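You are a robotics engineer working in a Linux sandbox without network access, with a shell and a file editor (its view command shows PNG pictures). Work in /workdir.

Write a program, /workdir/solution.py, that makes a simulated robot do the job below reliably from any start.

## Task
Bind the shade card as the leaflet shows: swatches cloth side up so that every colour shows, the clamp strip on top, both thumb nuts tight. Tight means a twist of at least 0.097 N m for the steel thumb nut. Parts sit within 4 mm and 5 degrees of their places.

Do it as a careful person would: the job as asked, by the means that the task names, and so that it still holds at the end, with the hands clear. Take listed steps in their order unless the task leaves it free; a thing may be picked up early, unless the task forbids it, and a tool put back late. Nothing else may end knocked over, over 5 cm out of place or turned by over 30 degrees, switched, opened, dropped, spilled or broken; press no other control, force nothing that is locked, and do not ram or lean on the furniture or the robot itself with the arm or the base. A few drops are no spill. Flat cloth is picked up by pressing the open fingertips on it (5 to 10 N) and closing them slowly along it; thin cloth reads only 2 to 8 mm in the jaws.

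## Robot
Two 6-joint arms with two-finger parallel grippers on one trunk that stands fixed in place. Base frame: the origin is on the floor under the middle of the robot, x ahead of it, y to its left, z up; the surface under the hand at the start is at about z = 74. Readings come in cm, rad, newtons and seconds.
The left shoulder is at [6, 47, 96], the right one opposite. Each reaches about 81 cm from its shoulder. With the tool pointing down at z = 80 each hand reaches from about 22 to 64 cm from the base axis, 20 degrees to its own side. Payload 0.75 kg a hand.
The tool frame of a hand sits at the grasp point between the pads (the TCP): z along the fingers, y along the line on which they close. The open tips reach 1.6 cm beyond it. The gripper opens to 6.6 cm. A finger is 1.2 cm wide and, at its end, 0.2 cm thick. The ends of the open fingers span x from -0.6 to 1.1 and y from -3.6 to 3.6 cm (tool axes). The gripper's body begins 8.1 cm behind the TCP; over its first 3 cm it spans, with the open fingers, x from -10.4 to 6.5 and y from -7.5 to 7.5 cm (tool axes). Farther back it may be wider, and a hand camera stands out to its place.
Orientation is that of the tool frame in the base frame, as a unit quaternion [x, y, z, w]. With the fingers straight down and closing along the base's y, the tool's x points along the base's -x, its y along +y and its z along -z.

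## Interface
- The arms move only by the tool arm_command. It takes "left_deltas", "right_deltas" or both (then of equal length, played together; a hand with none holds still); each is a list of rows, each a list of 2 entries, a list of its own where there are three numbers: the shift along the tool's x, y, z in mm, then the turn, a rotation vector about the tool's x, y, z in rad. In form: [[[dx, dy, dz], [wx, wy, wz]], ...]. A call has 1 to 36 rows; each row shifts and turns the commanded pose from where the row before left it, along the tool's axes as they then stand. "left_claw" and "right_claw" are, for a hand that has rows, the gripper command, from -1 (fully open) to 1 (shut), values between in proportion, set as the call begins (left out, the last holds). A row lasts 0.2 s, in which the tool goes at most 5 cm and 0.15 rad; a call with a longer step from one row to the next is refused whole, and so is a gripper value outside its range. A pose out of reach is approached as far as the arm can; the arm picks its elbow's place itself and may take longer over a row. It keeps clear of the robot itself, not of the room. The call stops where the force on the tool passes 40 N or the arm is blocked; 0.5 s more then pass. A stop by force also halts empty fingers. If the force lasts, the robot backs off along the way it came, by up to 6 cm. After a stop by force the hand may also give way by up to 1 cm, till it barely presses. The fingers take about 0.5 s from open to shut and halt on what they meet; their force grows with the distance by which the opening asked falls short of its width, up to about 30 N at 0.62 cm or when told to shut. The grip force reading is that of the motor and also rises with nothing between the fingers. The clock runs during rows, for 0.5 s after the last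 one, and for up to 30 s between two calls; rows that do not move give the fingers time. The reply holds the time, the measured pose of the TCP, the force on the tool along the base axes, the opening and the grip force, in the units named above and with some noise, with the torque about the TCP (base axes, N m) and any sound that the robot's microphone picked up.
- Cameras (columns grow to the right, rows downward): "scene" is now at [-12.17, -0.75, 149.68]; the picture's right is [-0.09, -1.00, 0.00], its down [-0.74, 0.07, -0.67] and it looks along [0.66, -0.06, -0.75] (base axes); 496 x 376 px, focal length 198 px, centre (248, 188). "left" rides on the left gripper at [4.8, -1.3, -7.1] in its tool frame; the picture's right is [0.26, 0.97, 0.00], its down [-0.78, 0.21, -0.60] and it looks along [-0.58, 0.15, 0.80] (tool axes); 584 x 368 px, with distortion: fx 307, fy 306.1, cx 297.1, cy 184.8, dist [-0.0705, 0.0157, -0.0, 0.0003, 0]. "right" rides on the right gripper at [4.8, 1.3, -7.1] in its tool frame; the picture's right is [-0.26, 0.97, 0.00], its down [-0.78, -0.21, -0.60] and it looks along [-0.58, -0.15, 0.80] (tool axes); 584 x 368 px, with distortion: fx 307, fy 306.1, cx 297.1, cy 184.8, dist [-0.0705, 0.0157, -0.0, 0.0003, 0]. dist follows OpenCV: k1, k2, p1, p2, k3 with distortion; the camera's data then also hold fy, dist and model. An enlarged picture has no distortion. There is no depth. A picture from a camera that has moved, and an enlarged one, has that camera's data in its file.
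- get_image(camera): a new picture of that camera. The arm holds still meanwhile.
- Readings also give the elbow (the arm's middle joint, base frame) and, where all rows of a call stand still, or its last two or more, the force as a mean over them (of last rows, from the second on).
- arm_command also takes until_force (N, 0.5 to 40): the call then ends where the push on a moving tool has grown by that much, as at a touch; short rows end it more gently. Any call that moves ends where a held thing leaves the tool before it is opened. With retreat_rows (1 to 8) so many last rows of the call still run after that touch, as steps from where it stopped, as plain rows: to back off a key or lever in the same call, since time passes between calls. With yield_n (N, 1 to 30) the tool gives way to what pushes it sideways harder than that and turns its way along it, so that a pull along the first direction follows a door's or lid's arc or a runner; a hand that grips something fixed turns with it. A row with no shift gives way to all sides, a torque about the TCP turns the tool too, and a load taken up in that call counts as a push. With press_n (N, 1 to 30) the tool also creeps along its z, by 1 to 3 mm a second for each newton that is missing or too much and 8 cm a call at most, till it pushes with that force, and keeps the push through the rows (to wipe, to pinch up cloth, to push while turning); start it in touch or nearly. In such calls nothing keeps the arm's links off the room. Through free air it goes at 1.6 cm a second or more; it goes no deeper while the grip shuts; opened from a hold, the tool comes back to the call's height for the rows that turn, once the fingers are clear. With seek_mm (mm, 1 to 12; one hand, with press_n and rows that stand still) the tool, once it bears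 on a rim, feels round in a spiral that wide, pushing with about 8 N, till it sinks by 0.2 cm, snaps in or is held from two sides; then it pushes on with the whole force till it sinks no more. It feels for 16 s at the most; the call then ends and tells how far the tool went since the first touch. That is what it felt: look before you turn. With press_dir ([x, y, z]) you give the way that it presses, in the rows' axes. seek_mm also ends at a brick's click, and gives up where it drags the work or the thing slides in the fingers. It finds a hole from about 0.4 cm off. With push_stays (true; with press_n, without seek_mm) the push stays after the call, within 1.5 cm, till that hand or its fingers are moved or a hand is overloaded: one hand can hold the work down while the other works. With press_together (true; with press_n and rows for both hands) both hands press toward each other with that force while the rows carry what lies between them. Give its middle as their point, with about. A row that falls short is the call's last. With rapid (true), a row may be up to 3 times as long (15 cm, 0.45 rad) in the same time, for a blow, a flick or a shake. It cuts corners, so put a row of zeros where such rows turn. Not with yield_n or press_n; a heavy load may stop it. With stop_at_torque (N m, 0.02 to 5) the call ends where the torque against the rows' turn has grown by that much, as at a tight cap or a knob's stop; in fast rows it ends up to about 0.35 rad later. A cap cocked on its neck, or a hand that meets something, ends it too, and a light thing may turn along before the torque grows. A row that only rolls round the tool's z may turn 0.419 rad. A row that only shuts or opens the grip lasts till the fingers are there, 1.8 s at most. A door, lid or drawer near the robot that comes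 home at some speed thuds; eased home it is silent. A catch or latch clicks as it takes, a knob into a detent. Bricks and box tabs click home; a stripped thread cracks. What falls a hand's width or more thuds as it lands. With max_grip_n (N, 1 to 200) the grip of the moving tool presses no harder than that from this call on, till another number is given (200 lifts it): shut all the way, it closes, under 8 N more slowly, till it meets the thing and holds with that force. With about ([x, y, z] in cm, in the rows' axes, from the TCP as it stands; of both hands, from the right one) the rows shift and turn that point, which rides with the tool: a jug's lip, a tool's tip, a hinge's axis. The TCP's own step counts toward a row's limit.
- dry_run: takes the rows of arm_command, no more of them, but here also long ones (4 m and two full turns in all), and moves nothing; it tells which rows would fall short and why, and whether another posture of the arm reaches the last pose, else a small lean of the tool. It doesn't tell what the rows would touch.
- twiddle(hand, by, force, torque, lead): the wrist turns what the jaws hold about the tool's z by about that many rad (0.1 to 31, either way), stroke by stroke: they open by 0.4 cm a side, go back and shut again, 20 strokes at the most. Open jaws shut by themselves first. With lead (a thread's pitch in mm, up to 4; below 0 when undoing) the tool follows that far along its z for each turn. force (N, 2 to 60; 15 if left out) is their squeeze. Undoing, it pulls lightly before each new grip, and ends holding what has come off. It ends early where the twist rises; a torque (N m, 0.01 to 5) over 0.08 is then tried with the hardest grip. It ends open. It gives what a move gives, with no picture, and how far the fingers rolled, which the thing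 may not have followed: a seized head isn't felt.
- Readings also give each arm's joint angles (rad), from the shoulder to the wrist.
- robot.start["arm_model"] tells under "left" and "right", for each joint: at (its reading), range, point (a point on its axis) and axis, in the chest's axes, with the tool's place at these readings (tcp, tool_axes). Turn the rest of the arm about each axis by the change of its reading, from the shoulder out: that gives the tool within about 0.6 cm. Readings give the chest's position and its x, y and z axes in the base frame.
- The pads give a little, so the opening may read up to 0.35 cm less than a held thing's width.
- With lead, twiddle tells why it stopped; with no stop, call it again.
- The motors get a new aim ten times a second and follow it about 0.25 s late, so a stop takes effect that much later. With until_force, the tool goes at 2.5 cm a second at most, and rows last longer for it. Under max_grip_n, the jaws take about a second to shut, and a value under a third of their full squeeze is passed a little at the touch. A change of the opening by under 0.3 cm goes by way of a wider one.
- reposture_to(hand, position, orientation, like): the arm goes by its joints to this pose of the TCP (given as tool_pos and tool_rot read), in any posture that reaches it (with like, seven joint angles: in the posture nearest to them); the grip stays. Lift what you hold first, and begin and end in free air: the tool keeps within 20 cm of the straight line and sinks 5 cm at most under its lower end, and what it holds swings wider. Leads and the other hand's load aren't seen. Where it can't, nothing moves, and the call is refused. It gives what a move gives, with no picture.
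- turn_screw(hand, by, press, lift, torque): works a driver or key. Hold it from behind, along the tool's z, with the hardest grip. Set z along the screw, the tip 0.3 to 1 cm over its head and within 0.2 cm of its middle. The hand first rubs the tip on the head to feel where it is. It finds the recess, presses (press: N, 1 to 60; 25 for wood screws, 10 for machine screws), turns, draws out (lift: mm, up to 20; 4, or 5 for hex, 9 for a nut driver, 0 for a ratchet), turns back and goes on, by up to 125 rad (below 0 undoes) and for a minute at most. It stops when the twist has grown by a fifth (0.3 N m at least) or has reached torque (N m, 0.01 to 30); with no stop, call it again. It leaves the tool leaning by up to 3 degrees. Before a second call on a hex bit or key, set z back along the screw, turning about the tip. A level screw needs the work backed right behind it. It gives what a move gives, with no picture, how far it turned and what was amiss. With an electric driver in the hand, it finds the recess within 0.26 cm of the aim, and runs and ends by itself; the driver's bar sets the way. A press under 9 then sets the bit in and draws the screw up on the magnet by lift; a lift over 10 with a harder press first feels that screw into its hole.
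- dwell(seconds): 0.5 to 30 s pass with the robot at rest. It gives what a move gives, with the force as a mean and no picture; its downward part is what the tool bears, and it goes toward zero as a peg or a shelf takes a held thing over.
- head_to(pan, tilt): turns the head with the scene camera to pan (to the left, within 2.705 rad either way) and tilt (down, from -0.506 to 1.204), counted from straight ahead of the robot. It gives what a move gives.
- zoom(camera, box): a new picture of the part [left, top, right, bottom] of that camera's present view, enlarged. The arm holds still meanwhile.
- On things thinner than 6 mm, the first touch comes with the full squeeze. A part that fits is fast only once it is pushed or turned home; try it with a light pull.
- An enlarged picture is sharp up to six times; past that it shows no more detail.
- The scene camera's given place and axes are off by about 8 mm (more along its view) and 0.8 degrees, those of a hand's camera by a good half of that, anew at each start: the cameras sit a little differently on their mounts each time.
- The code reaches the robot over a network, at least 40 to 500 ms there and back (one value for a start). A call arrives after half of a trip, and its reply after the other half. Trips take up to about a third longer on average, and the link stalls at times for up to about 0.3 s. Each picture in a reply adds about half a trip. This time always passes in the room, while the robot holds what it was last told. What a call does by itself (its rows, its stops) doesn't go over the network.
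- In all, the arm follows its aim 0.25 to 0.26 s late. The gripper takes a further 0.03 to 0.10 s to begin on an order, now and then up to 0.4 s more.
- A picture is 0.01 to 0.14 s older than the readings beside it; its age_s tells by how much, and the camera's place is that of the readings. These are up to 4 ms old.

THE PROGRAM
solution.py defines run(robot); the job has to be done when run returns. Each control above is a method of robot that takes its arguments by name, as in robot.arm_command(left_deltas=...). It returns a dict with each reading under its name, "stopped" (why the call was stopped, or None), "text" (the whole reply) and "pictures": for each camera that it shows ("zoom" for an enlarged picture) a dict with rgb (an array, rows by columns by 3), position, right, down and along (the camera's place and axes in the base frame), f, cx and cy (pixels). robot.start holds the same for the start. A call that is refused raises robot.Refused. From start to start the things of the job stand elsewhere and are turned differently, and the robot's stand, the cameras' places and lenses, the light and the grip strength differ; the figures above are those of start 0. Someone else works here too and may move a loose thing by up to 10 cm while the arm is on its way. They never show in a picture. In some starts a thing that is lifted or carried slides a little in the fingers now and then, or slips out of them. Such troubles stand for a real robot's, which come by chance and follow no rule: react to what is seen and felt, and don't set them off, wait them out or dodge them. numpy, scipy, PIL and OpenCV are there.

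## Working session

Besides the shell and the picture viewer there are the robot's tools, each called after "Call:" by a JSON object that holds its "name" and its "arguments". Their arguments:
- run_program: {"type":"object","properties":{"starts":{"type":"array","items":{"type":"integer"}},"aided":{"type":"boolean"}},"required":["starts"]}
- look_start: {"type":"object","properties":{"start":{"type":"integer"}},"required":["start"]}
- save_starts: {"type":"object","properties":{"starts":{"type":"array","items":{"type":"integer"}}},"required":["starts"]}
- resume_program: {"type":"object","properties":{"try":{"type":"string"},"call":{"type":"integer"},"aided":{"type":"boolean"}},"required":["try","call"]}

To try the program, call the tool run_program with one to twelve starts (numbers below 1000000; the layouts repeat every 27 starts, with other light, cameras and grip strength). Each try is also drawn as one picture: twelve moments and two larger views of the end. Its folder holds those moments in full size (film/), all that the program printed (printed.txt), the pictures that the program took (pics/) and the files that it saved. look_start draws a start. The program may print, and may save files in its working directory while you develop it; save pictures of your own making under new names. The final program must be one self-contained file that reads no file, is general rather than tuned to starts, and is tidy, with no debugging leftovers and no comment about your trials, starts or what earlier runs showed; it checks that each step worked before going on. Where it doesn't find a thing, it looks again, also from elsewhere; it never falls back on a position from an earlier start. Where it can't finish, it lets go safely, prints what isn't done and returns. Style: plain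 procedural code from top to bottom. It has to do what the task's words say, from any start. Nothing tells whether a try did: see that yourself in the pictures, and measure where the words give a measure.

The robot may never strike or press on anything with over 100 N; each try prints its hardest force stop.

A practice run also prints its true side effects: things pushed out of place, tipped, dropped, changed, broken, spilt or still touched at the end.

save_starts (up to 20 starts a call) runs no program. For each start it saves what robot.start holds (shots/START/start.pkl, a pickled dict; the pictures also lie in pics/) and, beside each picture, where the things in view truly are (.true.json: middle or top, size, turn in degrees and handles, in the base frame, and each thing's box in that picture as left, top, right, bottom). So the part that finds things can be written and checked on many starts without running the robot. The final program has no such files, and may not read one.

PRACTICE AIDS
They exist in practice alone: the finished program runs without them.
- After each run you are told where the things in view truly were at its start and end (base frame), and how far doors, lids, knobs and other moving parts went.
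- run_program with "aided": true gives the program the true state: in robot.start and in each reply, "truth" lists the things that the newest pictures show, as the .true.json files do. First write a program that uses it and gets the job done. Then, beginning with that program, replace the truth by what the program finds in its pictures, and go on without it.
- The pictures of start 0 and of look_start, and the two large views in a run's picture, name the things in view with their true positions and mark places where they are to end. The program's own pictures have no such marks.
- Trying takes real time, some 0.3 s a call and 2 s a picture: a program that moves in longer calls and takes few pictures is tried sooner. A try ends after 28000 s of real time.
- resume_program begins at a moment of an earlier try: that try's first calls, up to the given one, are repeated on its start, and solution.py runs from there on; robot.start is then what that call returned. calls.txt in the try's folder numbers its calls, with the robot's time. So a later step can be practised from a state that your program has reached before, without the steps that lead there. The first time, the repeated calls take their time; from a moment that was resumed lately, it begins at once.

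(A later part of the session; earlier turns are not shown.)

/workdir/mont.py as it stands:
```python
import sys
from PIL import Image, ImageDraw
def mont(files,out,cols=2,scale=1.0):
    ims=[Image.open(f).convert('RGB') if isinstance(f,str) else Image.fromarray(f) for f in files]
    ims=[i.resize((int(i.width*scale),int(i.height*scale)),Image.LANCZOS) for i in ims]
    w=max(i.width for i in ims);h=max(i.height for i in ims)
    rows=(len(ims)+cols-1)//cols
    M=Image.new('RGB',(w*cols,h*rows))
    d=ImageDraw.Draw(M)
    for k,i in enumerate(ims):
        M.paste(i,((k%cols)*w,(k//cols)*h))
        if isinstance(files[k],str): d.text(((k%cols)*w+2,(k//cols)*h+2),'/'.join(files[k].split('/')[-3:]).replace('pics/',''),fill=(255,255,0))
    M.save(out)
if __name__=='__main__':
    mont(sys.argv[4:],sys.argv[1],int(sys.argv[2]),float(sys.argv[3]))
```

Call:
{"name": "run_program", "arguments": {"starts": [274,276,277,278,280,282,283,287,288,289,293,294]}}

```text
start 274: the program ran to its end; ended at 1081 s after 467 calls; force stops 0; side effects: none; picture: runs/044_start274/film.png
truly, at the start (base frame, cm): shade card base middle [40.6, 3.5, 77.3], turned 78.0 degrees; blue swatch middle [51.0, -19.3, 76.6], turned -91.0 degrees; red swatch middle [51.9, 20.2, 76.6], turned -91.0 degrees; green swatch middle [50.4, 40.3, 76.6], turned -91.0 degrees; yellow swatch middle [48.3, -8.7, 76.6], turned -91.0 degrees; grey swatch middle [48.2, 30.3, 76.6], turned -91.0 degrees; clamp strip middle [54.8, -30.4, 76.6], turned -91.0 degrees; steel thumb nut middle [57.5, -1.2, 75.9], turned -85.0 degrees; swatch board middle [51.6, 5.7, 75.2], turned -91.0 degrees
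truly, at the end (base frame, cm): shade card base middle [29.6, -2.6, 76.1], turned 173.0 degrees; blue swatch middle [29.7, -2.9, 75.4], turned 173.0 degrees; red swatch middle [29.5, -4.3, 75.7], turned 173.0 degrees; green swatch middle [29.3, -5.7, 76.0], turned 173.0 degrees; yellow swatch middle [29.2, -7.0, 76.3], turned 173.0 degrees; grey swatch middle [29.0, -8.4, 76.6], turned 173.0 degrees; clamp strip middle [28.7, -10.9, 77.0], turned 173.0 degrees; steel thumb nut middle [39.6, -8.2, 75.9], turned 101.0 degrees; pink face towel middle [44.4, -52.6, 76.3], its own corners [[52.6, -52.9, 75.7], [50.3, -60.5, 74.7], [46.9, -62.7, 75.8], [36.8, -45.1, 81.9]], 38% lying open; towel basket middle [54.5, -53.6, 77.0], turned -90.0 degrees; green face towel middle [63.2, -53.9, 76.9], its own corners [[57.7, -46.1, 75.7], [62.2, -53.4, 74.7], [71.9, -62.7, 79.5], [63.5, -44.5, 76.9]], 29% lying open
Stopped: the first nut does not go on tight. Not done: first nut, second nut.

start 276: the program ran to its end; ended at 1162 s after 499 calls; force stops 0; side effects: none; picture: runs/044_start276/film.png
truly, at the start (base frame, cm): shade card base middle [32.4, 12.5, 77.0], turned 10.0 degrees; blue swatch middle [52.0, -17.6, 76.6], turned -87.0 degrees; red swatch middle [50.2, 21.9, 76.6], turned -87.0 degrees; green swatch middle [47.4, 41.8, 76.6], turned -87.0 degrees; yellow swatch middle [48.5, -7.2, 76.6], turned -87.0 degrees; grey swatch middle [45.8, 31.7, 76.6], turned -87.0 degrees; clamp strip middle [56.5, -28.4, 76.6], turned -87.0 degrees; steel thumb nut middle [65.6, -13.5, 75.9], turned 125.0 degrees; swatch board middle [50.9, 7.4, 75.2], turned -87.0 degrees; pink face towel middle [44.4, -52.6, 76.3], its own corners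 [[52.6, -52.9, 75.7], [50.3, -60.5, 74.7], [46.8, -62.8, 75.8], [36.8, -45.2, 81.9]], 38% lying open
truly, at the end (base frame, cm): shade card base middle [30.4, 3.8, 76.1], turned 3.0 degrees; blue swatch middle [30.5, 4.1, 75.4], turned 3.0 degrees; red swatch middle [30.4, 5.5, 75.7], turned 3.0 degrees; green swatch middle [30.3, 6.9, 76.0], turned 3.0 degrees; yellow swatch middle [30.3, 8.3, 76.3], turned 3.0 degrees; grey swatch middle [30.1, 9.7, 76.6], turned 3.0 degrees; clamp strip middle [30.0, 12.2, 77.0], turned 2.0 degrees; steel thumb nut middle [28.0, 12.1, 78.0], turned 169.0 degrees; steel thumb nut middle [32.0, 12.3, 78.0], turned 68.0 degrees; pink face towel middle [44.4, -52.6, 76.3], its own corners [[52.6, -52.9, 75.7], [50.3, -60.5, 74.7], [46.8, -62.8, 75.8], [36.8, -45.2, 81.9]], 38% lying open; towel basket middle [54.5, -53.6, 77.0], turned -90.0 degrees; green face towel middle [63.2, -53.9, 76.9], its own corners [[57.7, -46.2, 75.7], [62.2, -53.4, 74.7], [71.9, -62.7, 79.5], [63.5, -44.5, 76.9]], 29% lying open
The shade card is bound and both nuts are tight.

start 277: the program ran to its end; ended at 1106 s after 447 calls; force stops 2, the hardest at 40 N; side effects: none; picture: runs/044_start277/film.png
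truly, at the start (base frame, cm): shade card base middle [43.8, 2.2, 77.3], turned 73.0 degrees; blue swatch middle [53.3, -21.7, 76.6], turned -88.0 degrees; red swatch middle [52.1, 17.8, 76.6], turned -88.0 degrees; green swatch middle [49.5, 37.8, 76.6], turned -88.0 degrees; yellow swatch middle [50.0, -11.2, 76.6], turned -88.0 degrees; grey swatch middle [47.8, 27.7, 76.6], turned -88.0 degrees; clamp strip middle [57.6, -32.5, 76.6], turned -88.0 degrees; steel thumb nut middle [49.8, -41.6, 74.7], turned -1.0 degrees; steel thumb nut middle [54.6, -27.5, 75.9], turned 19.0 degrees; swatch board middle [52.5, 3.3, 75.2], turned -88.0 degrees; pink face towel middle [44.4, -52.6, 76.3], its own corners [[52.6, -52.9, 75.7], [50.3, -60.5, 74.7], [46.8, -62.8, 75.8], [36.8, -45.2, 81.9]], 38% lying open; towel basket middle [54.5, -53.6, 77.0], turned -90.0 degrees; green face towel middle [63.2, -53.9, 76.9], its own corners [[57.7, -46.2, 75.7], [62.2, -53.4, 74.7], [71.9, -62.7, 79.5], [63.5, -44.5, 76.9]], 29% lying open
truly, at the end (base frame, cm): shade card base middle [30.5, 4.6, 76.1], turned 7.0 degrees; blue swatch middle [30.5, 4.9, 75.4], turned 7.0 degrees; red swatch middle [30.3, 6.3, 75.7], turned 7.0 degrees; green swatch middle [30.1, 7.7, 76.0], turned 7.0 degrees; yellow swatch middle [29.9, 9.1, 76.3], turned 6.0 degrees; grey swatch middle [29.7, 10.4, 76.6], turned 6.0 degrees; clamp strip middle [29.5, 13.0, 77.0], turned 6.0 degrees; steel thumb nut middle [31.5, 13.2, 78.0], turned 129.0 degrees; steel thumb nut middle [27.5, 12.8, 78.0], turned 42.0 degrees; pink face towel middle [46.9, -52.1, 76.3], its own corners [[55.2, -52.3, 75.7], [52.9, -60.1, 74.7], [48.7, -62.5, 74.8], [39.3, -45.2, 81.8]], 39% lying open; towel basket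 middle [57.0, -53.4, 77.0], turned -90.0 degrees; green face towel middle [65.6, -53.5, 76.7], its own corners [[60.1, -45.8, 75.7], [64.4, -53.0, 74.7], [74.4, -62.5, 78.0], [65.7, -44.3, 77.0]], 31% lying open
The shade card is bound and both nuts are tight.

start 278: the program ran to its end; ended at 1108 s after 456 calls; force stops 0; side effects: none; picture: runs/044_start278/film.png
truly, at the start (base frame, cm): shade card base middle [57.2, 3.8, 77.3], turned 87.0 degrees; blue swatch middle [50.3, -22.5, 76.6], turned -94.0 degrees; red swatch middle [52.9, 16.9, 76.6], turned -94.0 degrees; green swatch middle [52.2, 37.0, 76.6], turned -94.0 degrees; yellow swatch middle [48.0, -11.9, 76.6], turned -94.0 degrees; grey swatch middle [49.5, 27.1, 76.6], turned -94.0 degrees; clamp strip middle [53.5, -33.8, 76.6], turned -94.0 degrees; steel thumb nut middle [38.6, -6.5, 75.9], turned 116.0 degrees; steel thumb nut middle [59.7, -30.6, 75.9], turned 74.0 degrees; swatch board middle [51.9, 2.4, 75.2], turned -94.0 degrees
truly, at the end (base frame, cm): shade card base middle [30.0, 0.4, 76.1], turned 171.0 degrees; blue swatch middle [30.0, 0.1, 75.4], turned 172.0 degrees; red swatch middle [29.8, -1.3, 75.7], turned 172.0 degrees; green swatch middle [29.5, -2.7, 76.0], turned 171.0 degrees; yellow swatch middle [29.4, -4.1, 76.3], turned 171.0 degrees; grey swatch middle [29.1, -5.4, 76.6], turned 171.0 degrees; clamp strip middle [28.8, -7.9, 77.0], turned 170.0 degrees; steel thumb nut middle [26.8, -7.6, 78.0], turned -47.0 degrees; steel thumb nut middle [30.7, -8.2, 78.0], turned 139.0 degrees; pink face towel middle [44.4, -57.6, 76.3], its own corners [[52.6, -57.9, 75.7], [50.3, -65.5, 74.7], [46.8, -67.8, 75.8], [36.8, -50.2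, 81.9]], 38% lying open; towel basket middle [54.5, -58.6, 77.0], turned -90.0 degrees; green face towel middle [63.2, -58.9, 76.9], its own corners [[57.7, -51.2, 75.7], [62.2, -58.4, 74.7], [71.9, -67.7, 79.5], [63.5, -49.5, 76.9]], 29% lying open
The shade card is bound and both nuts are tight.

start 280: the program ran to its end; ended at 1182 s after 439 calls; force stops 0; side effects: none; picture: runs/044_start280/film.png
truly, at the start (base frame, cm): shade card base middle [37.4, 1.0, 77.2], turned 96.0 degrees; blue swatch middle [55.0, -22.0, 76.6], turned -90.0 degrees; red swatch middle [55.0, 17.5, 76.6], turned -90.0 degrees; green swatch middle [53.0, 37.5, 76.6], turned -90.0 degrees; yellow swatch middle [52.0, -11.5, 76.6], turned -90.0 degrees; grey swatch middle [51.0, 27.5, 76.6], turned -90.0 degrees; clamp strip middle [59.0, -33.0, 76.6], turned -90.0 degrees; steel thumb nut middle [61.4, -40.4, 75.9], turned -163.0 degrees; steel thumb nut middle [37.2, -31.3, 74.7], turned -89.0 degrees; swatch board middle [55.0, 3.0, 75.2], turned -90.0 degrees; pink face towel middle [44.4, -52.6, 76.3], its own corners [[52.6, -52.9, 75.7], [50.3, -60.6, 74.7], [46.8, -62.8, 75.8], [36.8, -45.2, 81.9]], 38% lying open; towel basket middle [54.5, -53.6, 77.0], turned -90.0 degrees
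truly, at the end (base frame, cm): shade card base middle [31.0, -0.3, 76.1], turned 164.0 degrees; blue swatch middle [31.0, -0.6, 75.4], turned 164.0 degrees; red swatch middle [30.6, -2.0, 75.7], turned 164.0 degrees; green swatch middle [30.2, -3.3, 76.0], turned 164.0 degrees; yellow swatch middle [29.8, -4.7, 76.3], turned 164.0 degrees; grey swatch middle [29.4, -6.0, 76.6], turned 164.0 degrees; clamp strip middle [28.7, -8.4, 77.0], turned 163.0 degrees; steel thumb nut middle [26.7, -7.9, 78.0], turned 130.0 degrees; steel thumb nut middle [30.6, -9.0, 78.0], turned -148.0 degrees; pink face towel middle [44.4, -52.6, 76.3], its own corners [[52.6, -52.9, 75.7], [50.3, -60.6, 74.7], [46.8, -62.8, 75.8], [36.8, -45.2, 81.9]], 38% lying open; towel basket middle [54.5, -53.6, 77.0], turned -90.0 degrees; green face towel middle [63.2, -54.0, 76.9], its own corners [[57.7, -46.2, 75.7], [62.2, -53.4, 74.7], [71.9, -62.7, 79.5], [63.5, -44.5, 76.9]], 29% lying open
The shade card is bound and both nuts are tight.

start 282: the program ran to its end; ended at 1070 s after 367 calls; force stops 0; side effects: none; picture: runs/044_start282/film.png
truly, at the start (base frame, cm): shade card base middle [41.6, 7.5, 77.3], turned 110.0 degrees; blue swatch middle [53.9, -18.7, 76.6], turned -90.0 degrees; red swatch middle [53.9, 20.8, 76.6], turned -90.0 degrees; green swatch middle [51.9, 40.8, 76.6], turned -90.0 degrees; yellow swatch middle [50.9, -8.2, 76.6], turned -90.0 degrees; grey swatch middle [49.9, 30.8, 76.6], turned -90.0 degrees; clamp strip middle [57.8, -29.7, 76.6], turned -90.0 degrees; steel thumb nut middle [42.2, -5.0, 75.9], turned 27.0 degrees; steel thumb nut middle [38.1, -11.7, 75.9], turned 71.0 degrees; swatch board middle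 [53.9, 6.3, 75.2], turned -90.0 degrees; pink face towel middle [44.4, -52.6, 76.3], its own corners [[52.6, -52.9, 75.7], [50.3, -60.5, 74.7], [46.8, -62.8, 75.8], [36.8, -45.2, 81.9]], 38% lying open
truly, at the end (base frame, cm): shade card base middle [30.0, -0.2, 76.1], turned 165.0 degrees; blue swatch middle [29.8, -0.5, 75.4], turned 166.0 degrees; red swatch middle [29.5, -1.8, 75.7], turned 166.0 degrees; green swatch middle [29.2, -3.1, 76.0], turned 166.0 degrees; yellow swatch middle [28.8, -4.5, 76.3], turned 166.0 degrees; grey swatch middle [28.5, -5.9, 76.6], turned 165.0 degrees; clamp strip middle [27.9, -8.3, 77.0], turned 165.0 degrees; steel thumb nut middle [29.7, -8.8, 78.0], turned 21.0 degrees; steel thumb nut middle [25.9, -7.8, 78.0], turned 74.0 degrees; pink face towel middle [44.4, -52.6, 76.3], its own corners [[52.6, -52.9, 75.7], [50.3, -60.5, 74.7], [46.8, -62.8, 75.8], [36.8, -45.2, 81.9]], 38% lying open; towel basket middle [54.5, -53.6, 77.0], turned -90.0 degrees; green face towel middle [63.2, -53.9, 76.9], its own corners [[57.7, -46.2, 75.7], [62.2, -53.4, 74.7], [71.9, -62.7, 79.5], [63.5, -44.5, 76.9]], 29% lying open
The shade card is bound and both nuts are tight.

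start 283: the program ran to its end; ended at 1220 s after 488 calls; force stops 0; side effects: none; picture: runs/044_start283/film.png
truly, at the start (base frame, cm): shade card base middle [33.6, -4.4, 76.9], turned 12.0 degrees; blue swatch middle [53.3, -19.1, 76.6], turned -91.0 degrees; red swatch middle [54.1, 20.4, 76.6], turned -91.0 degrees; green swatch middle [52.5, 40.4, 76.6], turned -91.0 degrees; yellow swatch middle [50.5, -8.5, 76.6], turned -91.0 degrees; grey swatch middle [50.3, 30.5, 76.6], turned -91.0 degrees; clamp strip middle [57.1, -30.2, 76.6], turned -91.0 degrees; steel thumb nut middle [61.1, -36.8, 75.9], turned 48.0 degrees; swatch board middle [53.8, 5.9, 75.2], turned -91.0 degrees; pink face towel middle [44.4, -52.6, 76.3], its own corners [[52.6, -52.9, 75.7], [50.3, -60.5, 74.7], [46.8, -62.8, 75.8], [36.8, -45.2, 81.9]], 38% lying open; towel basket middle [54.5, -53.6, 77.0], turned -90.0 degrees; green face towel middle [63.2, -53.9, 76.9], its own corners [[57.7, -46.2, 75.7], [62.2, -53.4, 74.7], [71.9, -62.7, 79.5], [63.5, -44.5, 76.9]], 29% lying open
truly, at the end (base frame, cm): shade card base middle [31.8, 0.3, 76.1], turned -2.0 degrees; blue swatch middle [31.8, 0.6, 75.4], turned -1.0 degrees; red swatch middle [31.8, 2.0, 75.7], turned -1.0 degrees; green swatch middle [31.8, 3.3, 76.0], turned -2.0 degrees; yellow swatch middle [31.8, 4.8, 76.3], turned -3.0 degrees; grey swatch middle [32.0, 6.1, 76.6], turned -2.0 degrees; clamp strip middle [32.0, 8.6, 77.0], turned -2.0 degrees; steel thumb nut middle [34.0, 8.6, 78.0], turned -104.0 degrees; steel thumb nut middle [30.0, 8.7, 78.0], turned 45.0 degrees; pink face towel middle [44.4, -52.6, 76.3], its own corners [[52.6, -52.9, 75.7], [50.3, -60.5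, 74.7], [46.8, -62.8, 75.8], [36.8, -45.2, 81.9]], 38% lying open; towel basket middle [54.5, -53.6, 77.0], turned -90.0 degrees; green face towel middle [63.2, -53.9, 76.9], its own corners [[57.7, -46.2, 75.7], [62.2, -53.4, 74.7], [71.9, -62.7, 79.5], [63.5, -44.5, 76.9]], 29% lying open
The shade card is bound and both nuts are tight.

start 287: the program ran to its end; ended at 1031 s after 443 calls; force stops 0; side effects: none; picture: runs/044_start287/film.png
truly, at the start (base frame, cm): shade card base middle [44.7, 2.5, 77.3], turned 96.0 degrees; blue swatch middle [51.5, -21.2, 76.6], turned -91.0 degrees; red swatch middle [52.1, 18.3, 76.6], turned -91.0 degrees; green swatch middle [50.3, 38.3, 76.6], turned -91.0 degrees; yellow swatch middle [48.7, -10.7, 76.6], turned -91.0 degrees; grey swatch middle [48.2, 28.4, 76.6], turned -91.0 degrees; clamp strip middle [55.4, -32.2, 76.6], turned -91.0 degrees; steel thumb nut middle [57.8, -10.1, 75.9], turned 20.0 degrees; swatch board middle [51.9, 3.8, 75.2], turned -91.0 degrees
truly, at the end (base frame, cm): shade card base middle [30.9, 1.1, 76.1], turned 178.0 degrees; blue swatch middle [31.0, 0.8, 75.4], turned 178.0 degrees; red swatch middle [30.9, -0.6, 75.7], turned 178.0 degrees; green swatch middle [30.9, -2.0, 76.0], turned 178.0 degrees; yellow swatch middle [30.7, -3.3, 76.3], turned 177.0 degrees; grey swatch middle [30.7, -4.8, 76.6], turned 177.0 degrees; clamp strip middle [30.7, -7.2, 77.0], turned 178.0 degrees; steel thumb nut middle [28.6, -7.2, 78.0], turned 18.0 degrees; steel thumb nut middle [32.6, -7.4, 78.0], turned 30.0 degrees; pink face towel middle [44.4, -52.6, 76.3], its own corners [[52.6, -52.9, 75.7], [50.3, -60.5, 74.7], [46.8, -62.8, 75.8],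 [36.8, -45.2, 81.9]], 38% lying open; towel basket middle [54.5, -53.6, 77.0], turned -90.0 degrees; green face towel middle [63.2, -53.9, 76.9], its own corners [[57.7, -46.2, 75.7], [62.2, -53.4, 74.7], [71.9, -62.7, 79.5], [63.5, -44.5, 76.9]], 29% lying open
The shade card is bound and both nuts are tight.

start 288: the program ran to its end; ended at 965 s after 417 calls; force stops 0; side effects: none; picture: runs/044_start288/film.png
truly, at the start (base frame, cm): shade card base middle [57.1, -3.0, 77.3], turned 100.0 degrees; blue swatch middle [53.8, -26.8, 76.6], turned -90.0 degrees; red swatch middle [53.9, 12.7, 76.6], turned -90.0 degrees; green swatch middle [51.9, 32.8, 76.6], turned -90.0 degrees; yellow swatch middle [50.8, -16.2, 76.6], turned -90.0 degrees; grey swatch middle [49.9, 22.8, 76.6], turned -90.0 degrees; clamp strip middle [57.8, -37.8, 76.6], turned -90.0 degrees; steel thumb nut middle [64.8, -39.8, 75.9], turned 65.0 degrees; steel thumb nut middle [38.5, -20.3, 75.9], turned -153.0 degrees; swatch board middle [53.8, -1.8, 75.2], turned -90.0 degrees; pink face towel middle [44.4, -57.6, 76.3], its own corners [[52.6, -57.9, 75.7], [50.3, -65.5, 74.7], [46.9, -67.7, 75.8], [36.8, -50.1, 81.9]], 38% lying open; towel basket middle [54.5, -58.6, 77.0], turned -90.0 degrees
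truly, at the end (base frame, cm): shade card base middle [30.7, 1.7, 76.1], turned 167.0 degrees; blue swatch middle [30.6, 1.4, 75.4], turned 167.0 degrees; red swatch middle [30.3, 0.0, 75.7], turned 167.0 degrees; green swatch middle [30.0, -1.3, 76.0], turned 167.0 degrees; yellow swatch middle [29.6, -2.6, 76.3], turned 167.0 degrees; grey swatch middle [29.4, -4.0, 76.6], turned 167.0 degrees; clamp strip middle [28.8, -6.4, 77.0], turned 166.0 degrees; steel thumb nut middle [30.7, -6.9, 78.0], turned 88.0 degrees; steel thumb nut middle [26.8, -6.0, 78.0], turned -157.0 degrees; pink face towel middle [44.4, -57.6, 76.3], its own corners [[52.6, -57.9, 75.7], [50.3, -65.5, 74.7], [46.9, -67.7, 75.8], [36.8, -50.1, 81.9]], 38% lying open; towel basket middle [54.5, -58.6, 77.0], turned -90.0 degrees; green face towel middle [63.2, -58.9, 76.9], its own corners [[57.7, -51.1, 75.7], [62.2, -58.4, 74.7], [71.9, -67.7, 79.5], [63.5, -49.5, 76.9]], 29% lying open
The shade card is bound and both nuts are tight.

start 289: the program ran to its end; ended at 973 s after 431 calls; force stops 0; side effects: none; picture: runs/044_start289/film.png
truly, at the start (base frame, cm): shade card base middle [37.2, 13.3, 77.1], turned 170.0 degrees; blue swatch middle [54.2, -19.3, 76.6], turned -90.0 degrees; red swatch middle [54.4, 20.2, 76.6], turned -90.0 degrees; green swatch middle [52.4, 40.2, 76.6], turned -90.0 degrees; yellow swatch middle [51.3, -8.8, 76.6], turned -90.0 degrees; grey swatch middle [50.4, 30.2, 76.6], turned -90.0 degrees; clamp strip middle [58.2, -30.3, 76.6], turned -90.0 degrees; steel thumb nut middle [65.7, -35.9, 75.9], turned -178.0 degrees; steel thumb nut middle [47.0, -26.2, 75.9], turned 178.0 degrees; swatch board middle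 [54.3, 5.7, 75.2], turned -90.0 degrees; pink face towel middle [44.4, -52.6, 76.3], its own corners [[52.6, -52.9, 75.7], [50.3, -60.5, 74.7], [46.8, -62.8, 75.8], [36.8, -45.2, 81.9]], 38% lying open
truly, at the end (base frame, cm): shade card base middle [28.3, -1.1, 76.1], turned 167.0 degrees; blue swatch middle [28.2, -1.4, 75.4], turned 167.0 degrees; red swatch middle [28.0, -2.8, 75.7], turned 167.0 degrees; green swatch middle [27.7, -4.2, 76.0], turned 167.0 degrees; yellow swatch middle [27.3, -5.5, 76.3], turned 167.0 degrees; grey swatch middle [27.1, -6.9, 76.6], turned 167.0 degrees; clamp strip middle [26.5, -9.3, 77.0], turned 167.0 degrees; steel thumb nut middle [24.5, -8.9, 78.0], turned -166.0 degrees; steel thumb nut middle [28.4, -9.8, 78.0], turned 170.0 degrees; pink face towel middle [44.4, -52.6, 76.3], its own corners [[52.6, -52.9, 75.7], [50.3, -60.5, 74.7], [46.8, -62.8, 75.8], [36.8, -45.2, 81.9]], 38% lying open; towel basket middle [54.5, -53.6, 77.0], turned -90.0 degrees; green face towel middle [63.2, -53.9, 76.9], its own corners [[57.7, -46.2, 75.7], [62.2, -53.4, 74.7], [71.9, -62.7, 79.5], [63.5, -44.5, 76.9]], 29% lying open
The shade card is bound and both nuts are tight.

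start 293: the program ran to its end; ended at 1187 s after 447 calls; force stops 0; side effects: none; picture: runs/044_start293/film.png
truly, at the start (base frame, cm): shade card base middle [36.9, -1.6, 77.1], turned 19.0 degrees; blue swatch middle [55.0, -22.0, 76.6], turned -90.0 degrees; red swatch middle [55.0, 17.5, 76.6], turned -90.0 degrees; green swatch middle [53.0, 37.5, 76.6], turned -90.0 degrees; yellow swatch middle [52.0, -11.5, 76.6], turned -90.0 degrees; grey swatch middle [51.0, 27.5, 76.6], turned -90.0 degrees; clamp strip middle [59.0, -33.0, 76.6], turned -90.0 degrees; steel thumb nut middle [37.4, -34.4, 74.7], turned 167.0 degrees; steel thumb nut middle [51.2, -29.3, 75.9], turned 91.0 degrees; swatch board middle [55.0, 3.0, 75.2], turned -90.0 degrees
truly, at the end (base frame, cm): shade card base middle [32.4, 3.4, 76.1], turned 9.0 degrees; blue swatch middle [32.3, 3.8, 75.4], turned 9.0 degrees; red swatch middle [32.1, 5.1, 75.7], turned 9.0 degrees; green swatch middle [31.9, 6.5, 76.0], turned 9.0 degrees; yellow swatch middle [31.7, 7.9, 76.3], turned 9.0 degrees; grey swatch middle [31.6, 9.2, 76.6], turned 9.0 degrees; clamp strip middle [31.2, 11.8, 77.0], turned 9.0 degrees; steel thumb nut middle [29.2, 11.4, 78.0], turned -155.0 degrees; pink face towel middle [44.4, -52.6, 76.3], its own corners [[52.6, -52.9, 75.7], [50.3, -60.6, 74.7], [46.8, -62.8, 75.8], [36.8, -45.2, 81.9]], 38% lying open; towel basket middle [54.5, -53.6, 77.0], turned -90.0 degrees; green face towel middle [63.2, -54.0, 76.9], its own corners [[57.7, -46.2, 75.7], [62.2, -53.4, 74.7], [71.9, -62.7, 79.5], [63.5, -44.5, 76.9]], 29% lying open
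The shade card is bound and both nuts are tight.

start 294: the program ran to its end; ended at 1105 s after 459 calls; force stops 0; side effects: none; picture: runs/044_start294/film.png
truly, at the start (base frame, cm): shade card base middle [55.8, 5.8, 77.3], turned 77.0 degrees; blue swatch middle [52.9, -19.2, 76.6], turned -87.0 degrees; red swatch middle [50.4, 20.2, 76.6], turned -87.0 degrees; green swatch middle [47.2, 40.1, 76.6], turned -87.0 degrees; yellow swatch middle [49.2, -8.9, 76.6], turned -87.0 degrees; grey swatch middle [45.8, 30.0, 76.6], turned -87.0 degrees; clamp strip middle [57.5, -29.9, 76.6], turned -87.0 degrees; steel thumb nut middle [40.8, 0.5, 75.9], turned -46.0 degrees; steel thumb nut middle [41.4, -13.3, 75.9], turned 98.0 degrees; swatch board middle [51.3, 5.7, 75.2], turned -87.0 degrees
truly, at the end (base frame, cm): shade card base middle [30.6, 0.0, 76.1], turned -179.0 degrees; blue swatch middle [30.6, -0.2, 75.4], turned -179.0 degrees; red swatch middle [30.7, -1.7, 75.7], turned -179.0 degrees; green swatch middle [30.7, -3.0, 76.0], turned -179.0 degrees; yellow swatch middle [30.7, -4.4, 76.3], turned -179.0 degrees; grey swatch middle [30.7, -5.8, 76.6], turned -179.0 degrees; clamp strip middle [30.7, -8.3, 77.0], turned -179.0 degrees; steel thumb nut middle [32.7, -8.3, 78.0], turned -66.0 degrees; steel thumb nut middle [28.7, -8.4, 78.0], turned 78.0 degrees; pink face towel middle [44.4, -52.6, 76.3], its own corners [[52.6, -52.9, 75.7], [50.3, -60.5, 74.7], [46.8, -62.8, 75.8], [36.8, -45.2, 81.9]], 38% lying open; towel basket middle [54.5, -53.6, 77.0], turned -90.0 degrees; green face towel middle [63.2, -53.9, 76.9], its own corners [[57.7, -46.2, 75.7], [62.2, -53.4, 74.7], [71.9, -62.7, 79.5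], [63.5, -44.5, 76.9]], 29% lying open
The shade card is bound and both nuts are tight.
```

```bash
cd /workdir; md5sum solution.py final_044.py; ls runs/044_start274; cat runs/044_start274/printed.txt | tail -20; ls runs/044_start274/pics | grep png | tail -30; wc -l src/*.py solution.py
```

```text
489fa4b87ed002d6a506b87885f40a35  solution.py
489fa4b87ed002d6a506b87885f40a35  final_044.py
calls.txt
film
film.png
pics
printed.txt
solution.py
Stopped: the first nut does not go on tight. Not done: first nut, second nut.
389_zoom.png
394_zoom.png
403_right.png
405_zoom.png
407_zoom.png
414_zoom.png
423_right.png
425_zoom.png
427_zoom.png
432_zoom.png
440_right.png
443_zoom.png
444_zoom.png
445_zoom.png
447_right.png
449_zoom.png
451_zoom.png
457_zoom.png
465_right.png
468_zoom.png
470_zoom.png
475_zoom.png
483_right.png
485_zoom.png
487_zoom.png
493_zoom.png
501_right.png
503_zoom.png
505_zoom.png
510_zoom.png
   165 src/p1_base.py
   303 src/p2_arm.py
   441 src/p3_vision.py
   190 src/p4_survey.py
    66 src/p5_nutvision.py
   213 src/p6_tow.py
   250 src/p7_cards.py
   367 src/p8_nuts.py
    31 src/p9_run.py
  1998 solution.py
  4024 total
```

```bash
cd /workdir; cat src/p8_nuts.py
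```

```text
# ---------------------------------------------------------------- fetching the nuts

def other_nuts(name):
    loose = [T for key, T in S["things"].items() if key in NUTS and key != name]
    return [T[:3, 3] for T in loose + [nut_seat(S["things"]["base"], side) for side in S["tight"]]]


def apart_from(point, others, distance):
    return all(norm(point[:2] - other[:2]) > distance for other in others)


def guess_nuts():
    """Take the likeliest spots in the scene camera's pictures for the nuts, until a hand has a closer look."""
    spots = steel_spots(overview())
    for name in NUTS:
        for score, point in spots:
            if name not in S["things"] and score > 0.25 and apart_from(point, other_nuts(name), 1.3):
                S["things"][name] = shift(*point)
                log("guess", name, score, point)  #D


def off_the_board(point):
    """The level direction out over the board's edge that is nearest to a point."""
    x, y, _ = apply(inv(S["things"]["board"]), point)
    ahead = abs(x) - BOARD_BOX[1] > abs(y) - BOARD_BOX[3]
    return S["things"]["board"][:3, :3] @ ((np.sign(x), 0, 0) if ahead else (0, np.sign(y), 0))


def see_nut(hand, name, point, radius):
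    """Look for a nut about a point with the hand camera. Returns how far from it the nut is; far, if none shows.

    A nut's ends look alike, so its top is kept track of. One that has tumbled off the board has its top outward.
    """
    S["things"].pop(name, None)
    T = locate_nut(photo(hand, point + corners(square(radius + 1.2))), point, radius)
    if T is None or not apart_from(T[:3, 3], other_nuts(name), 1):
        return np.inf
    if T[:3, 2] @ (3 * S["tops"].get(name, 0) + off_the_board(point) + (0, 0, 1)) < 0:
        T = T @ np.diag([1, -1, -1, 1])
    S["things"][name], S["tops"][name] = T, T[:3, 2]
    return norm(T[:2, 3] - point[:2])


def visit_nut(name, point):
    hand = nearest_hand(point)
    return not hover(hand, point, 6) and see_nut(hand, name, point, 2.5) < np.inf


def search_nut(name):
    """Look for a nut where it was, then wherever a camera shows steel."""
    last_seen = S["things"][name][:3, 3] if name in S["things"] else None
    if last_seen is not None and visit_nut(name, last_seen):
        return
    tried = other_nuts(name)
    for pictures in looks(last_seen):
        for score, point in steel_spots(pictures)[:4]:
            log("spot", score, point)  #D
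            if score > 0.11 and apart_from(point, tried, 1.3):
                if visit_nut(name, point):
                    return
                tried.append(point)
    give_up(f"the {name} is not in sight")


def stands(nut):
    return tilt_of(nut) < 30 * DEG


def nut_grasp(point, heading, lean):
    """The tool's pose with a nut's middle, at that point, between the fingertips."""
    return level(*point, heading) @ leaning(lean) @ shift(*-NUT_IN_HAND[:3, 3])


def free_places(name, avoid):
    """Bare level places for a nut, with room for the fingers, clear of some poses of the base."""
    x, y = np.mgrid[PLATFORM_X + 11:56:2, -36:37:2].reshape(2, -1)
    points = np.column_stack([x, y, 0 * x])
    points[:, 2] = ground(points)
    free = skyline(points, 3, [name]) - skyline(points, -3, [name]) < 0.1
    free &= (skyline(points, 0, [name]) < points[:, 2] + 0.1) & (gaps(avoid, points).min(0) > 5.5)
    return points[free] + (0, 0, NUT_HEIGHT / 2)


def nut_picks(nut):
    """Ways to take a nut: cost, hand, tool pose, and the lean with which it is to be set down again.

    A nut that is not top up is tipped by a quarter turn on the way; any other way to take it costs 3 or more.
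    """
    top, lying, picks = nut[:3, 2], abs(nut[2, 2]) < 0.5, []
    for turn in range(0, 360, 15):
        for lean in (0, 8, -8, 15, -15, 28, -28, 36, -36, -44, -51):
            tipped = abs(lean) > 30 and (turn == 180 * (lean > 0) if lying else top[2] < 0)
            askew = lying * abs((turn + 45) % 90 - 45) / 15
            cost = (90 - abs(lean)) * DEG if tipped else abs(lean) * DEG + askew + 3 * (not stands(nut))
            last = (34 if lean < 0 else -48) if tipped else lean
            grasp = nut_grasp(nut[:3, 3], np.arctan2(top[1], top[0]) + turn * DEG, lean * DEG)
            picks += [(cost + 0.3 * (lean < -20) + abs(aside), hand, grasp @ shift(aside), last * DEG)
                      for hand in HANDS for aside in (0, -0.35, 0.35) if abs(lean) < 20 or not aside]
    return picks


def choose_nut_pick(name, picks):
    """The best way to take a nut, where there also has to be room for the last look at it."""
    return choose(picks, NUT_OPENING, [name], lambda T: tightness(backed_off(T, 4), NUT_OPENING + 1.5, [name]))


def choose_nut_place(hand, name, lean, nut, pick, avoid):
    """The option for setting down a nut that was taken with the tool at pick, or None.

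    It costs 4 or more where the nut cannot be tipped further, or where the hand that turns it cannot stand upright.
    """
    turner = nut_hand(avoid[-1]) or "right"

    def detour(T):
        placed = T @ inv(pick) @ nut
        if stands(placed):
            return 4 * (joint_room(turner, [upright_over(turner, placed[:3, 3])])[0] < 0.4)
        for turn in (-8 * DEG, 8 * DEG):
            ways = nut_picks(pose(rot_z(turn) @ placed[:3, :3], placed[:3, 3]))
            onward = choose_nut_pick(name, [way for way in ways if way[0] < 1.3])
            if onward is None or onward[0] > 1.3:
                return 4
        return 0

    return choose([(0.03 * norm(place - nut[:3, 3]) + 0.002 * abs(turn), hand,
                    nut_grasp(place, outward(hand, place) + turn * DEG, lean))
                   for place in free_places(name, avoid) for turn in range(-150, 181, 30)], NUT_OPENING, [name], detour)


def plan_nut_move(name, avoid):
    """The next step in getting a nut top up under the hand that turns it: hand, pick pose, place pose."""
    nut = S["things"][name]
    picks, best = nut_picks(nut), (np.inf,)
    while True:
        pick = choose_nut_pick(name, picks)
        if pick is None or pick[0] >= best[0]:
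            break
        cost, hand, T, lean = pick
        place = choose_nut_place(hand, name, lean, nut, T, avoid)
        if place:
            best = min(best, (cost + 1.2 * (place[0] >= 4), hand, T, place[2]), key=lambda plan: plan[0])
        picks = [other for other in picks if other[1::2] != pick[1::2]]
    return best[1:] or give_up(f"the {name} cannot be taken where it lies")


def holds_nut(width):
    return abs(width - 2 * NUT_R + 0.1) < 0.35


def take_nut(hand, name, T):
    """Take a nut with the tool at T, or where a closer look corrects that to. Returns whether it is held."""
    before = S["things"][name]
    grasp = shift(*-before[:3, 3]) @ T
    use(hand)
    if travel(hand, backed_off(T, 4), width=NUT_OPENING + 1.5) or see_nut(hand, name, before[:3, 3], 1.5) > 1.5:
        return False
    if abs(S["things"][name][:3, 2] @ before[:3, 2]) < np.cos(20 * DEG):
        return False
    T = shift(*S["things"][name][:3, 3]) @ grasp
    glide(hand, shift(z=1.5) @ T, width=NUT_OPENING)
    settle(hand, T, within=0.1, tries=3)
    log("at nut", to_vector(inv(T) @ tool(hand)))  #D
    if norm((tool(hand) - T)[:3, 3]) < 0.35 and holds_nut(grip(hand, 0)):
        del S["things"][name]
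        return True
    S["missed"].append(T)
    let_go(hand, NUT_OPENING)
    return False


def release_nut(hand, name):
    S["things"][name] = shift(*apply(tool(hand), NUT_IN_HAND[:3, 3]))
    let_go(hand, NUT_OPENING + 1)


def set_nut_down(hand, name, T):
    if holds_nut(opening(hand)):
        travel(hand, shift(z=1) @ T, load=NUT_IN_HAND[:3, 3] + (0, 0, 1))
    if holds_nut(opening(hand)):
        glide(hand, shift(z=-0.2) @ T, step=0.25)
        glide(hand, tool(hand), rest=0)
    release_nut(hand, name)


def move_nut(name, avoid):
    hand, pick, place = plan_nut_move(name, avoid)
    log("move nut", hand, pick, place)  #D
    if take_nut(hand, name, pick):
        S["tops"][name] = place[:3, :3] @ pick[:3, :3].T @ S["tops"][name]
        set_nut_down(hand, name, place)
        S["missed"].append(place)  # should the nut need moving again, another place is to be tried


def set_nut_aside(hand, name):
    glide(hand, shift(z=2) @ tool(hand), step=0.4)
    nut = tool(hand) @ NUT_IN_HAND @ pose(rot_y(np.pi * (S["tops"][name][2] < 0)), (0, 0, 0))
    place = choose_nut_place(hand, name, 0, nut, tool(hand), [S["things"]["base"]])
    if place is None:
        give_up(f"there is no place to set the {name} down")
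    set_nut_down(hand, name, place[2])


def clear_nuts_off(sweep):
    """Move a nut that is in the way of the base as it goes through some poses. Returns whether there was one."""
    for name in NUTS:
        if sweep and name in S["things"] and gaps(sweep, S["things"][name][None, :3, 3]).min() < NUT_R + 2:
            if visit_nut(name, S["things"][name][:3, 3]):
                move_nut(name, [S["things"]["base"]] + sweep)
            return True
    return False


def fetch_nut(hand, name):
    """Get a nut into the upright hand, on the tool's axis. Returns whether it is there."""
    nut = S["things"][name]
    away = outward(hand, nut[:3, 3])
    options = [(0.001 * abs(turn), hand, nut_grasp(nut[:3, 3], away + np.pi + turn * DEG, 0))
               for turn in range(-150, 151, 15)]
    upright = choose(options, NUT_OPENING, [name]) if stands(nut) else None
    if upright is None:
        move_nut(name, [S["things"]["base"]])
    return upright is not None and take_nut(hand, name, upright[2])


# ---------------------------------------------------------------- screwing the nuts on

def locate_gripped_nut(picture, near, radius, spread):
    """The pose of an upright nut between the fingers, or None."""
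    bare = dict(picture, free=np.ones_like(picture["free"]))
    T, agreement = refine_nut(bare, outline_match(bare, near, face_edges(), radius, 24)[1], spread, 0.12)
    log("gripped nut", agreement, (T - near)[:3, 3], tilt_of(T) / DEG, [(t["centre"][2], t["yaw"], t["tilt"]) for t in _D["nuts"]])  #D
    return T if agreement > 0.5 else None


def start_nut(hand, name, side):
    """Slip the held nut over the tip of a post. Returns whether it sits there; if not, it is set aside again."""
    base = S["things"]["base"]
    heading = min((heading_of(base), heading_of(base) + np.pi),
                  key=lambda heading: abs(motor_angles(hand, nut_grasp(base[:3, 3], heading, 0))[5]))

    def on_tip():
        return nut_grasp(apply(post_top(S["things"]["base"], side), (0, 0, NUT_HEIGHT / 2)), heading, 0)

    for _ in range(3):
        travel(hand, shift(z=0.8) @ on_tip() @ shift(-2.4), load=(0, 0, 2))
        if not holds_nut(opening(hand)):
            release_nut(hand, name)
            return False
        picture = photo(hand, np.vstack([apply(S["things"]["base"], corners((-1.5, 1.5, -3.5, 3.5), POST_HEIGHT)),
                                         apply(tool(hand) @ NUT_IN_HAND, corners(square(1.3), NUT_HEIGHT / 2))]))
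        base = locate_posts(picture, S["things"]["base"], 1.3)
        nut = locate_gripped_nut(picture, picture["tool"] @ NUT_IN_HAND, 0.6, [0.3, 0.1, 0.2, 0.02, 0.1, 0.001])
        if base is None or nut is None:
            S["base seen by"] = None
            break
        S["things"]["base"], S["base seen by"] = base, hand
        off_centre = (inv(picture["tool"]) @ nut - NUT_IN_HAND)[:3, 3]
        if norm(off_centre) > 0.42 or tilt_of(nut) > 5 * DEG:
            break
        touching = on_tip() @ shift(*-off_centre)
        glide(hand, shift(z=0.8) @ touching, shift(z=0.3) @ touching, step=0.6)
        settle(hand, shift(z=0.25) @ touching, within=0.05)
        log("over", to_vector(inv(touching) @ tool(hand)))  #D
        if work_down(hand, shift(z=-0.8) @ touching, 0.5, 3) and holds_nut(opening(hand)):
            nut = sight_nut_on_post(hand, side)
            if nut is not None and nut[2] < post_top(base, side)[2, 3] + NUT_HEIGHT / 2 - 0.22:
                return True
    set_nut_aside(hand, name)
    return False


def sight_nut_on_post(hand, side):
    """The middle of the nut on a post, or None."""
    seat = nut_seat(S["things"]["base"], side)
    picture = photo(hand, apply(seat, corners(square(2), 1)))
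    nut = locate_gripped_nut(picture, shift(z=0.2) @ seat, 1.1, [1, 1, 1, 0.01, 0.01, 0.001])
    return nut[:3, 3] if nut is not None and norm((nut - seat)[:3, 3]) < 1.4 else None


def rolled(hand, point, angle):
    """The upright tool round a nut at that point, with the wrist rolled clockwise by that angle from its middle."""
    T = nut_grasp(point, 0, 0)
    return nut_grasp(point, SIDE[hand] * motor_angles(hand, T)[5] - angle, 0)


def grip_afresh(hand, side, angle):
    """Open, roll the wrist to that angle and take hold of the nut on a post. Returns the nut's middle, or None."""
    seat = nut_seat(S["things"]["base"], side)[:3, 3]
    if norm(apply(tool(hand), NUT_IN_HAND[:3, 3]) - seat) > 1.5:
        use(hand)
        travel(hand, rolled(hand, seat + (0, 0, 2), angle), width=NUT_OPENING)
    else:
        grip(hand, NUT_OPENING)
        back = angle - SIDE[hand] * read_angles(hand)[5]
        send(hand, [S["command"][hand] @ level(0, 0, 0, back * part) for part in (1 / 3, 2 / 3, 1)])
    nut = sight_nut_on_post(hand, side)
    if nut is None:
        return None
    settle(hand, rolled(hand, (*nut[:2], apply(tool(hand), NUT_IN_HAND[:3, 3])[2]), angle), within=0.7, tries=1)
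    settle(hand, rolled(hand, (*nut[:2], seat[2]), angle), within=0.1, tries=3)
    return nut if holds_nut(grip(hand, 0)) else None


def run_down(hand, side):
    """Turn a nut down its post, stroke by stroke. Returns whether it is "seated", "spinning" in place or "unseen"."""
    seat, heights = nut_seat(S["things"]["base"], side)[:3, 3], []
    while True:
        nut = grip_afresh(hand, side, -STROKE)
        if nut is None:
            return "unseen"
        heights.append(nut[2])
        if len(heights) > 4 and heights[-5] - heights[-1] < 0.1:
            return "spinning"
        drift = (nut - seat) * (1, 1, 0)
        path = [rolled(hand, seat + drift * (1 - part), STROKE * (2 * part - 1)) for part in np.arange(1, 41) / 40]
        if "torque" in (follow(hand, path, rest=0, stop_at_torque=TWIST / 2) or ""):
            return "seated"


def twist_tight(hand, side):
    """Twist a seated nut on, in steps so small that the wrist never swings back. Returns whether it is tight."""
    passed = 0
    for onward in np.arange(6) * 0.28:  # the pads hold better on some parts of the knurl than on others
        nut = grip_afresh(hand, side, onward - STROKE)
        if nut is None or nut[2] > nut_seat(S["things"]["base"], side)[2, 3] + 0.33:
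            return False
        for _ in range(7):
            send(hand, [S["command"][hand] @ NUT_IN_HAND @ level(0, 0, 0, -0.05) @ inv(NUT_IN_HAND)])
            log("twist", S["reading"][hand + "_wrist_torque"][2], opening(hand), S["reading"][hand + "_gripper_force"])  #D
            if not holds_nut(opening(hand)):
                break
            passed += S["reading"][hand + "_wrist_torque"][2] >= TWIST
            if passed == 2:
                return True
    return False


def screw_nut(name, side):
    """Put a nut on its post and make it tight; of one that has been made tight, make sure that it still is."""
    state, doubts = "seated" if side in S["tight"] else "loose", 0
    for _ in range(14):
        bring_base_near()
        hand = nut_hand(S["things"]["base"])
        if state == "loose":
            search_nut(name)
            if norm((S["things"][name] - nut_seat(S["things"]["base"], side))[:3, 3]) < 0.9:
                del S["things"][name]
            elif not (fetch_nut(hand, name) and start_nut(hand, name, side)):
                continue
        if state != "seated":
            state = run_down(hand, side)
        log("nut", name, state)  #D
        if state == "spinning":  # a nut takes the thread with one end only
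            state, S["tops"][name] = "loose", -S["tops"][name]
            set_nut_aside(hand, name)
            continue
        tight = state == "seated" and twist_tight(hand, side)
        let_go(hand, NUT_OPENING)
        if tight:
            S["tight"].add(side)
            return
        S["tight"].discard(side)
        S["base seen by"], doubts = None, doubts + 1
        state = "loose" if state == "unseen" and doubts % 2 == 0 else "started"
        if doubts == 7:
            break
    give_up(f"the {name} does not go on tight")
```

```bash
cd /workdir; d=runs/044_start274; ls $d/pics | grep png | tr '\n' ' ' | sed 's/\.png//g'; echo; wc -l $d/calls.txt; tail -60 $d/calls.txt | cut -c1-150 | head -30; cat build.py ev.py | head -90
```

```text
000_left 000_right 000_scene 005_scene 006_zoom 007_zoom 010_left 012_left 015_left 017_left 020_left 026_right 028_right 031_right 033_right 036_right 040_zoom 041_zoom 042_zoom 043_zoom 044_zoom 047_right 063_right 076_right 085_right 087_right 089_right 095_right 096_zoom 106_zoom 107_right 111_left 113_left 122_left 123_zoom 136_zoom 137_left 141_left 143_left 150_left 151_zoom 163_zoom 164_left 169_right 171_right 177_right 178_zoom 190_zoom 191_right 194_left 196_left 203_left 204_zoom 218_zoom 219_left 224_right 226_right 231_right 232_zoom 241_zoom 242_right 244_zoom 246_zoom 254_zoom 263_zoom 265_zoom 273_right 275_zoom 279_zoom 290_zoom 293_zoom 300_zoom 308_right 311_zoom 313_zoom 320_zoom 329_right 331_zoom 333_zoom 339_zoom 348_right 350_zoom 352_zoom 358_zoom 367_right 369_zoom 371_zoom 376_zoom 385_right 387_zoom 389_zoom 394_zoom 403_right 405_zoom 407_zoom 414_zoom 423_right 425_zoom 427_zoom 432_zoom 440_right 443_zoom 444_zoom 445_zoom 447_right 449_zoom 451_zoom 457_zoom 465_right 468_zoom 470_zoom 475_zoom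 483_right 485_zoom 487_zoom 493_zoom 501_right 503_zoom 505_zoom 510_zoom 
467 runs/044_start274/calls.txt
408 940.5 s arm_command
409 940.6 s zoom
410 942.9 s arm_command
411 949.1 s arm_command
412 951.7 s arm_command
413 952.7 s arm_command
414 954.5 s arm_command
415 956.3 s arm_command
416 960.9 s arm_command
417 961.0 s get_image
418 964.6 s arm_command
419 964.7 s zoom
420 971.2 s arm_command
421 971.3 s zoom
422 973.1 s arm_command
423 974.9 s arm_command
424 976.6 s arm_command
425 980.8 s arm_command
426 980.9 s zoom
427 983.2 s arm_command
428 989.1 s arm_command
429 991.5 s arm_command
430 992.5 s arm_command
431 994.0 s arm_command
432 995.9 s arm_command
433 1000.3 s arm_command
434 1000.4 s get_image
435 1003.9 s arm_command
436 1004.0 s zoom
437 1010.5 s arm_command
import glob,sys,re
s='\n'.join(open(f).read().rstrip('\n')+'\n\n' for f in sorted(glob.glob('/workdir/src/p[0-9]*.py'))).rstrip('\n')+'\n'
if sys.argv[1:]==['final']: s=''.join(l for l in s.splitlines(True) if not l.rstrip().endswith('#D'))
else: s+=open('/workdir/dev.py').read()+''.join('\n'+open(f).read() for f in sys.argv[1:])
compile(s,'solution.py','exec');open('/workdir/solution.py','w').write(s)
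import sys,re,glob
for d in sorted(glob.glob('runs/'+sys.argv[1]+'_*')):
    o=[];r=0
    for l in open(d+'/log.txt'):
        m=re.match(r'\[(\d+) \d+s\] (.*)',l)
        if not m:continue
        n,t=m.groups();w=t.split()
        if not w:continue
        if w[0] in('lead','push'):o.append(w[0][0].upper()+w[2][0])
        elif w[0]=='take':o.append(w[1][:3])
        elif w[0]=='rubbed':o.append('r')
        elif w[0]=='over':o.append('o')
        elif w[0] in('search','find_base'):o.append(w[0]+'@'+n)
        elif t.startswith('move nut'):o.append('mv@'+n)
        elif w[0]=='spot':o.append('s')
        elif t.startswith('at nut'):o.append('n')
        elif t.startswith('nut ') and w[1] in('first','second'):o.append(w[3].upper())
        elif w[0]=='twist':o.append('t')
        elif w[0]=='STOP' and 'torque' not in t:o.append('STOP@'+n+t[16:70])
        elif w[0]=='TEXT':o.append('@'+n+t[:90])
        elif w[0]=='Traceback':o.append('TRACE@'+n)
    s=' '.join(o)
    for c in 'rst':s=re.sub(rf'\b{c}( {c}\b)+',lambda m:f'{c}{(len(m[0])+1)//2}',s)
    print(d[9:],s)
```

```bash
cd /workdir; d=runs/044_start274/pics; python mont.py m.png 4 0.6 $d/242_right.png $d/244_zoom.png $d/246_zoom.png $d/254_zoom.png $d/263_zoom.png $d/265_zoom.png $d/273_right.png $d/275_zoom.png $d/279_zoom.png $d/290_zoom.png $d/293_zoom.png $d/300_zoom.png $d/308_right.png $d/311_zoom.png $d/313_zoom.png $d/320_zoom.png $d/331_zoom.png $d/339_zoom.png $d/358_zoom.png $d/510_zoom.png
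```

```text
(no output)
```

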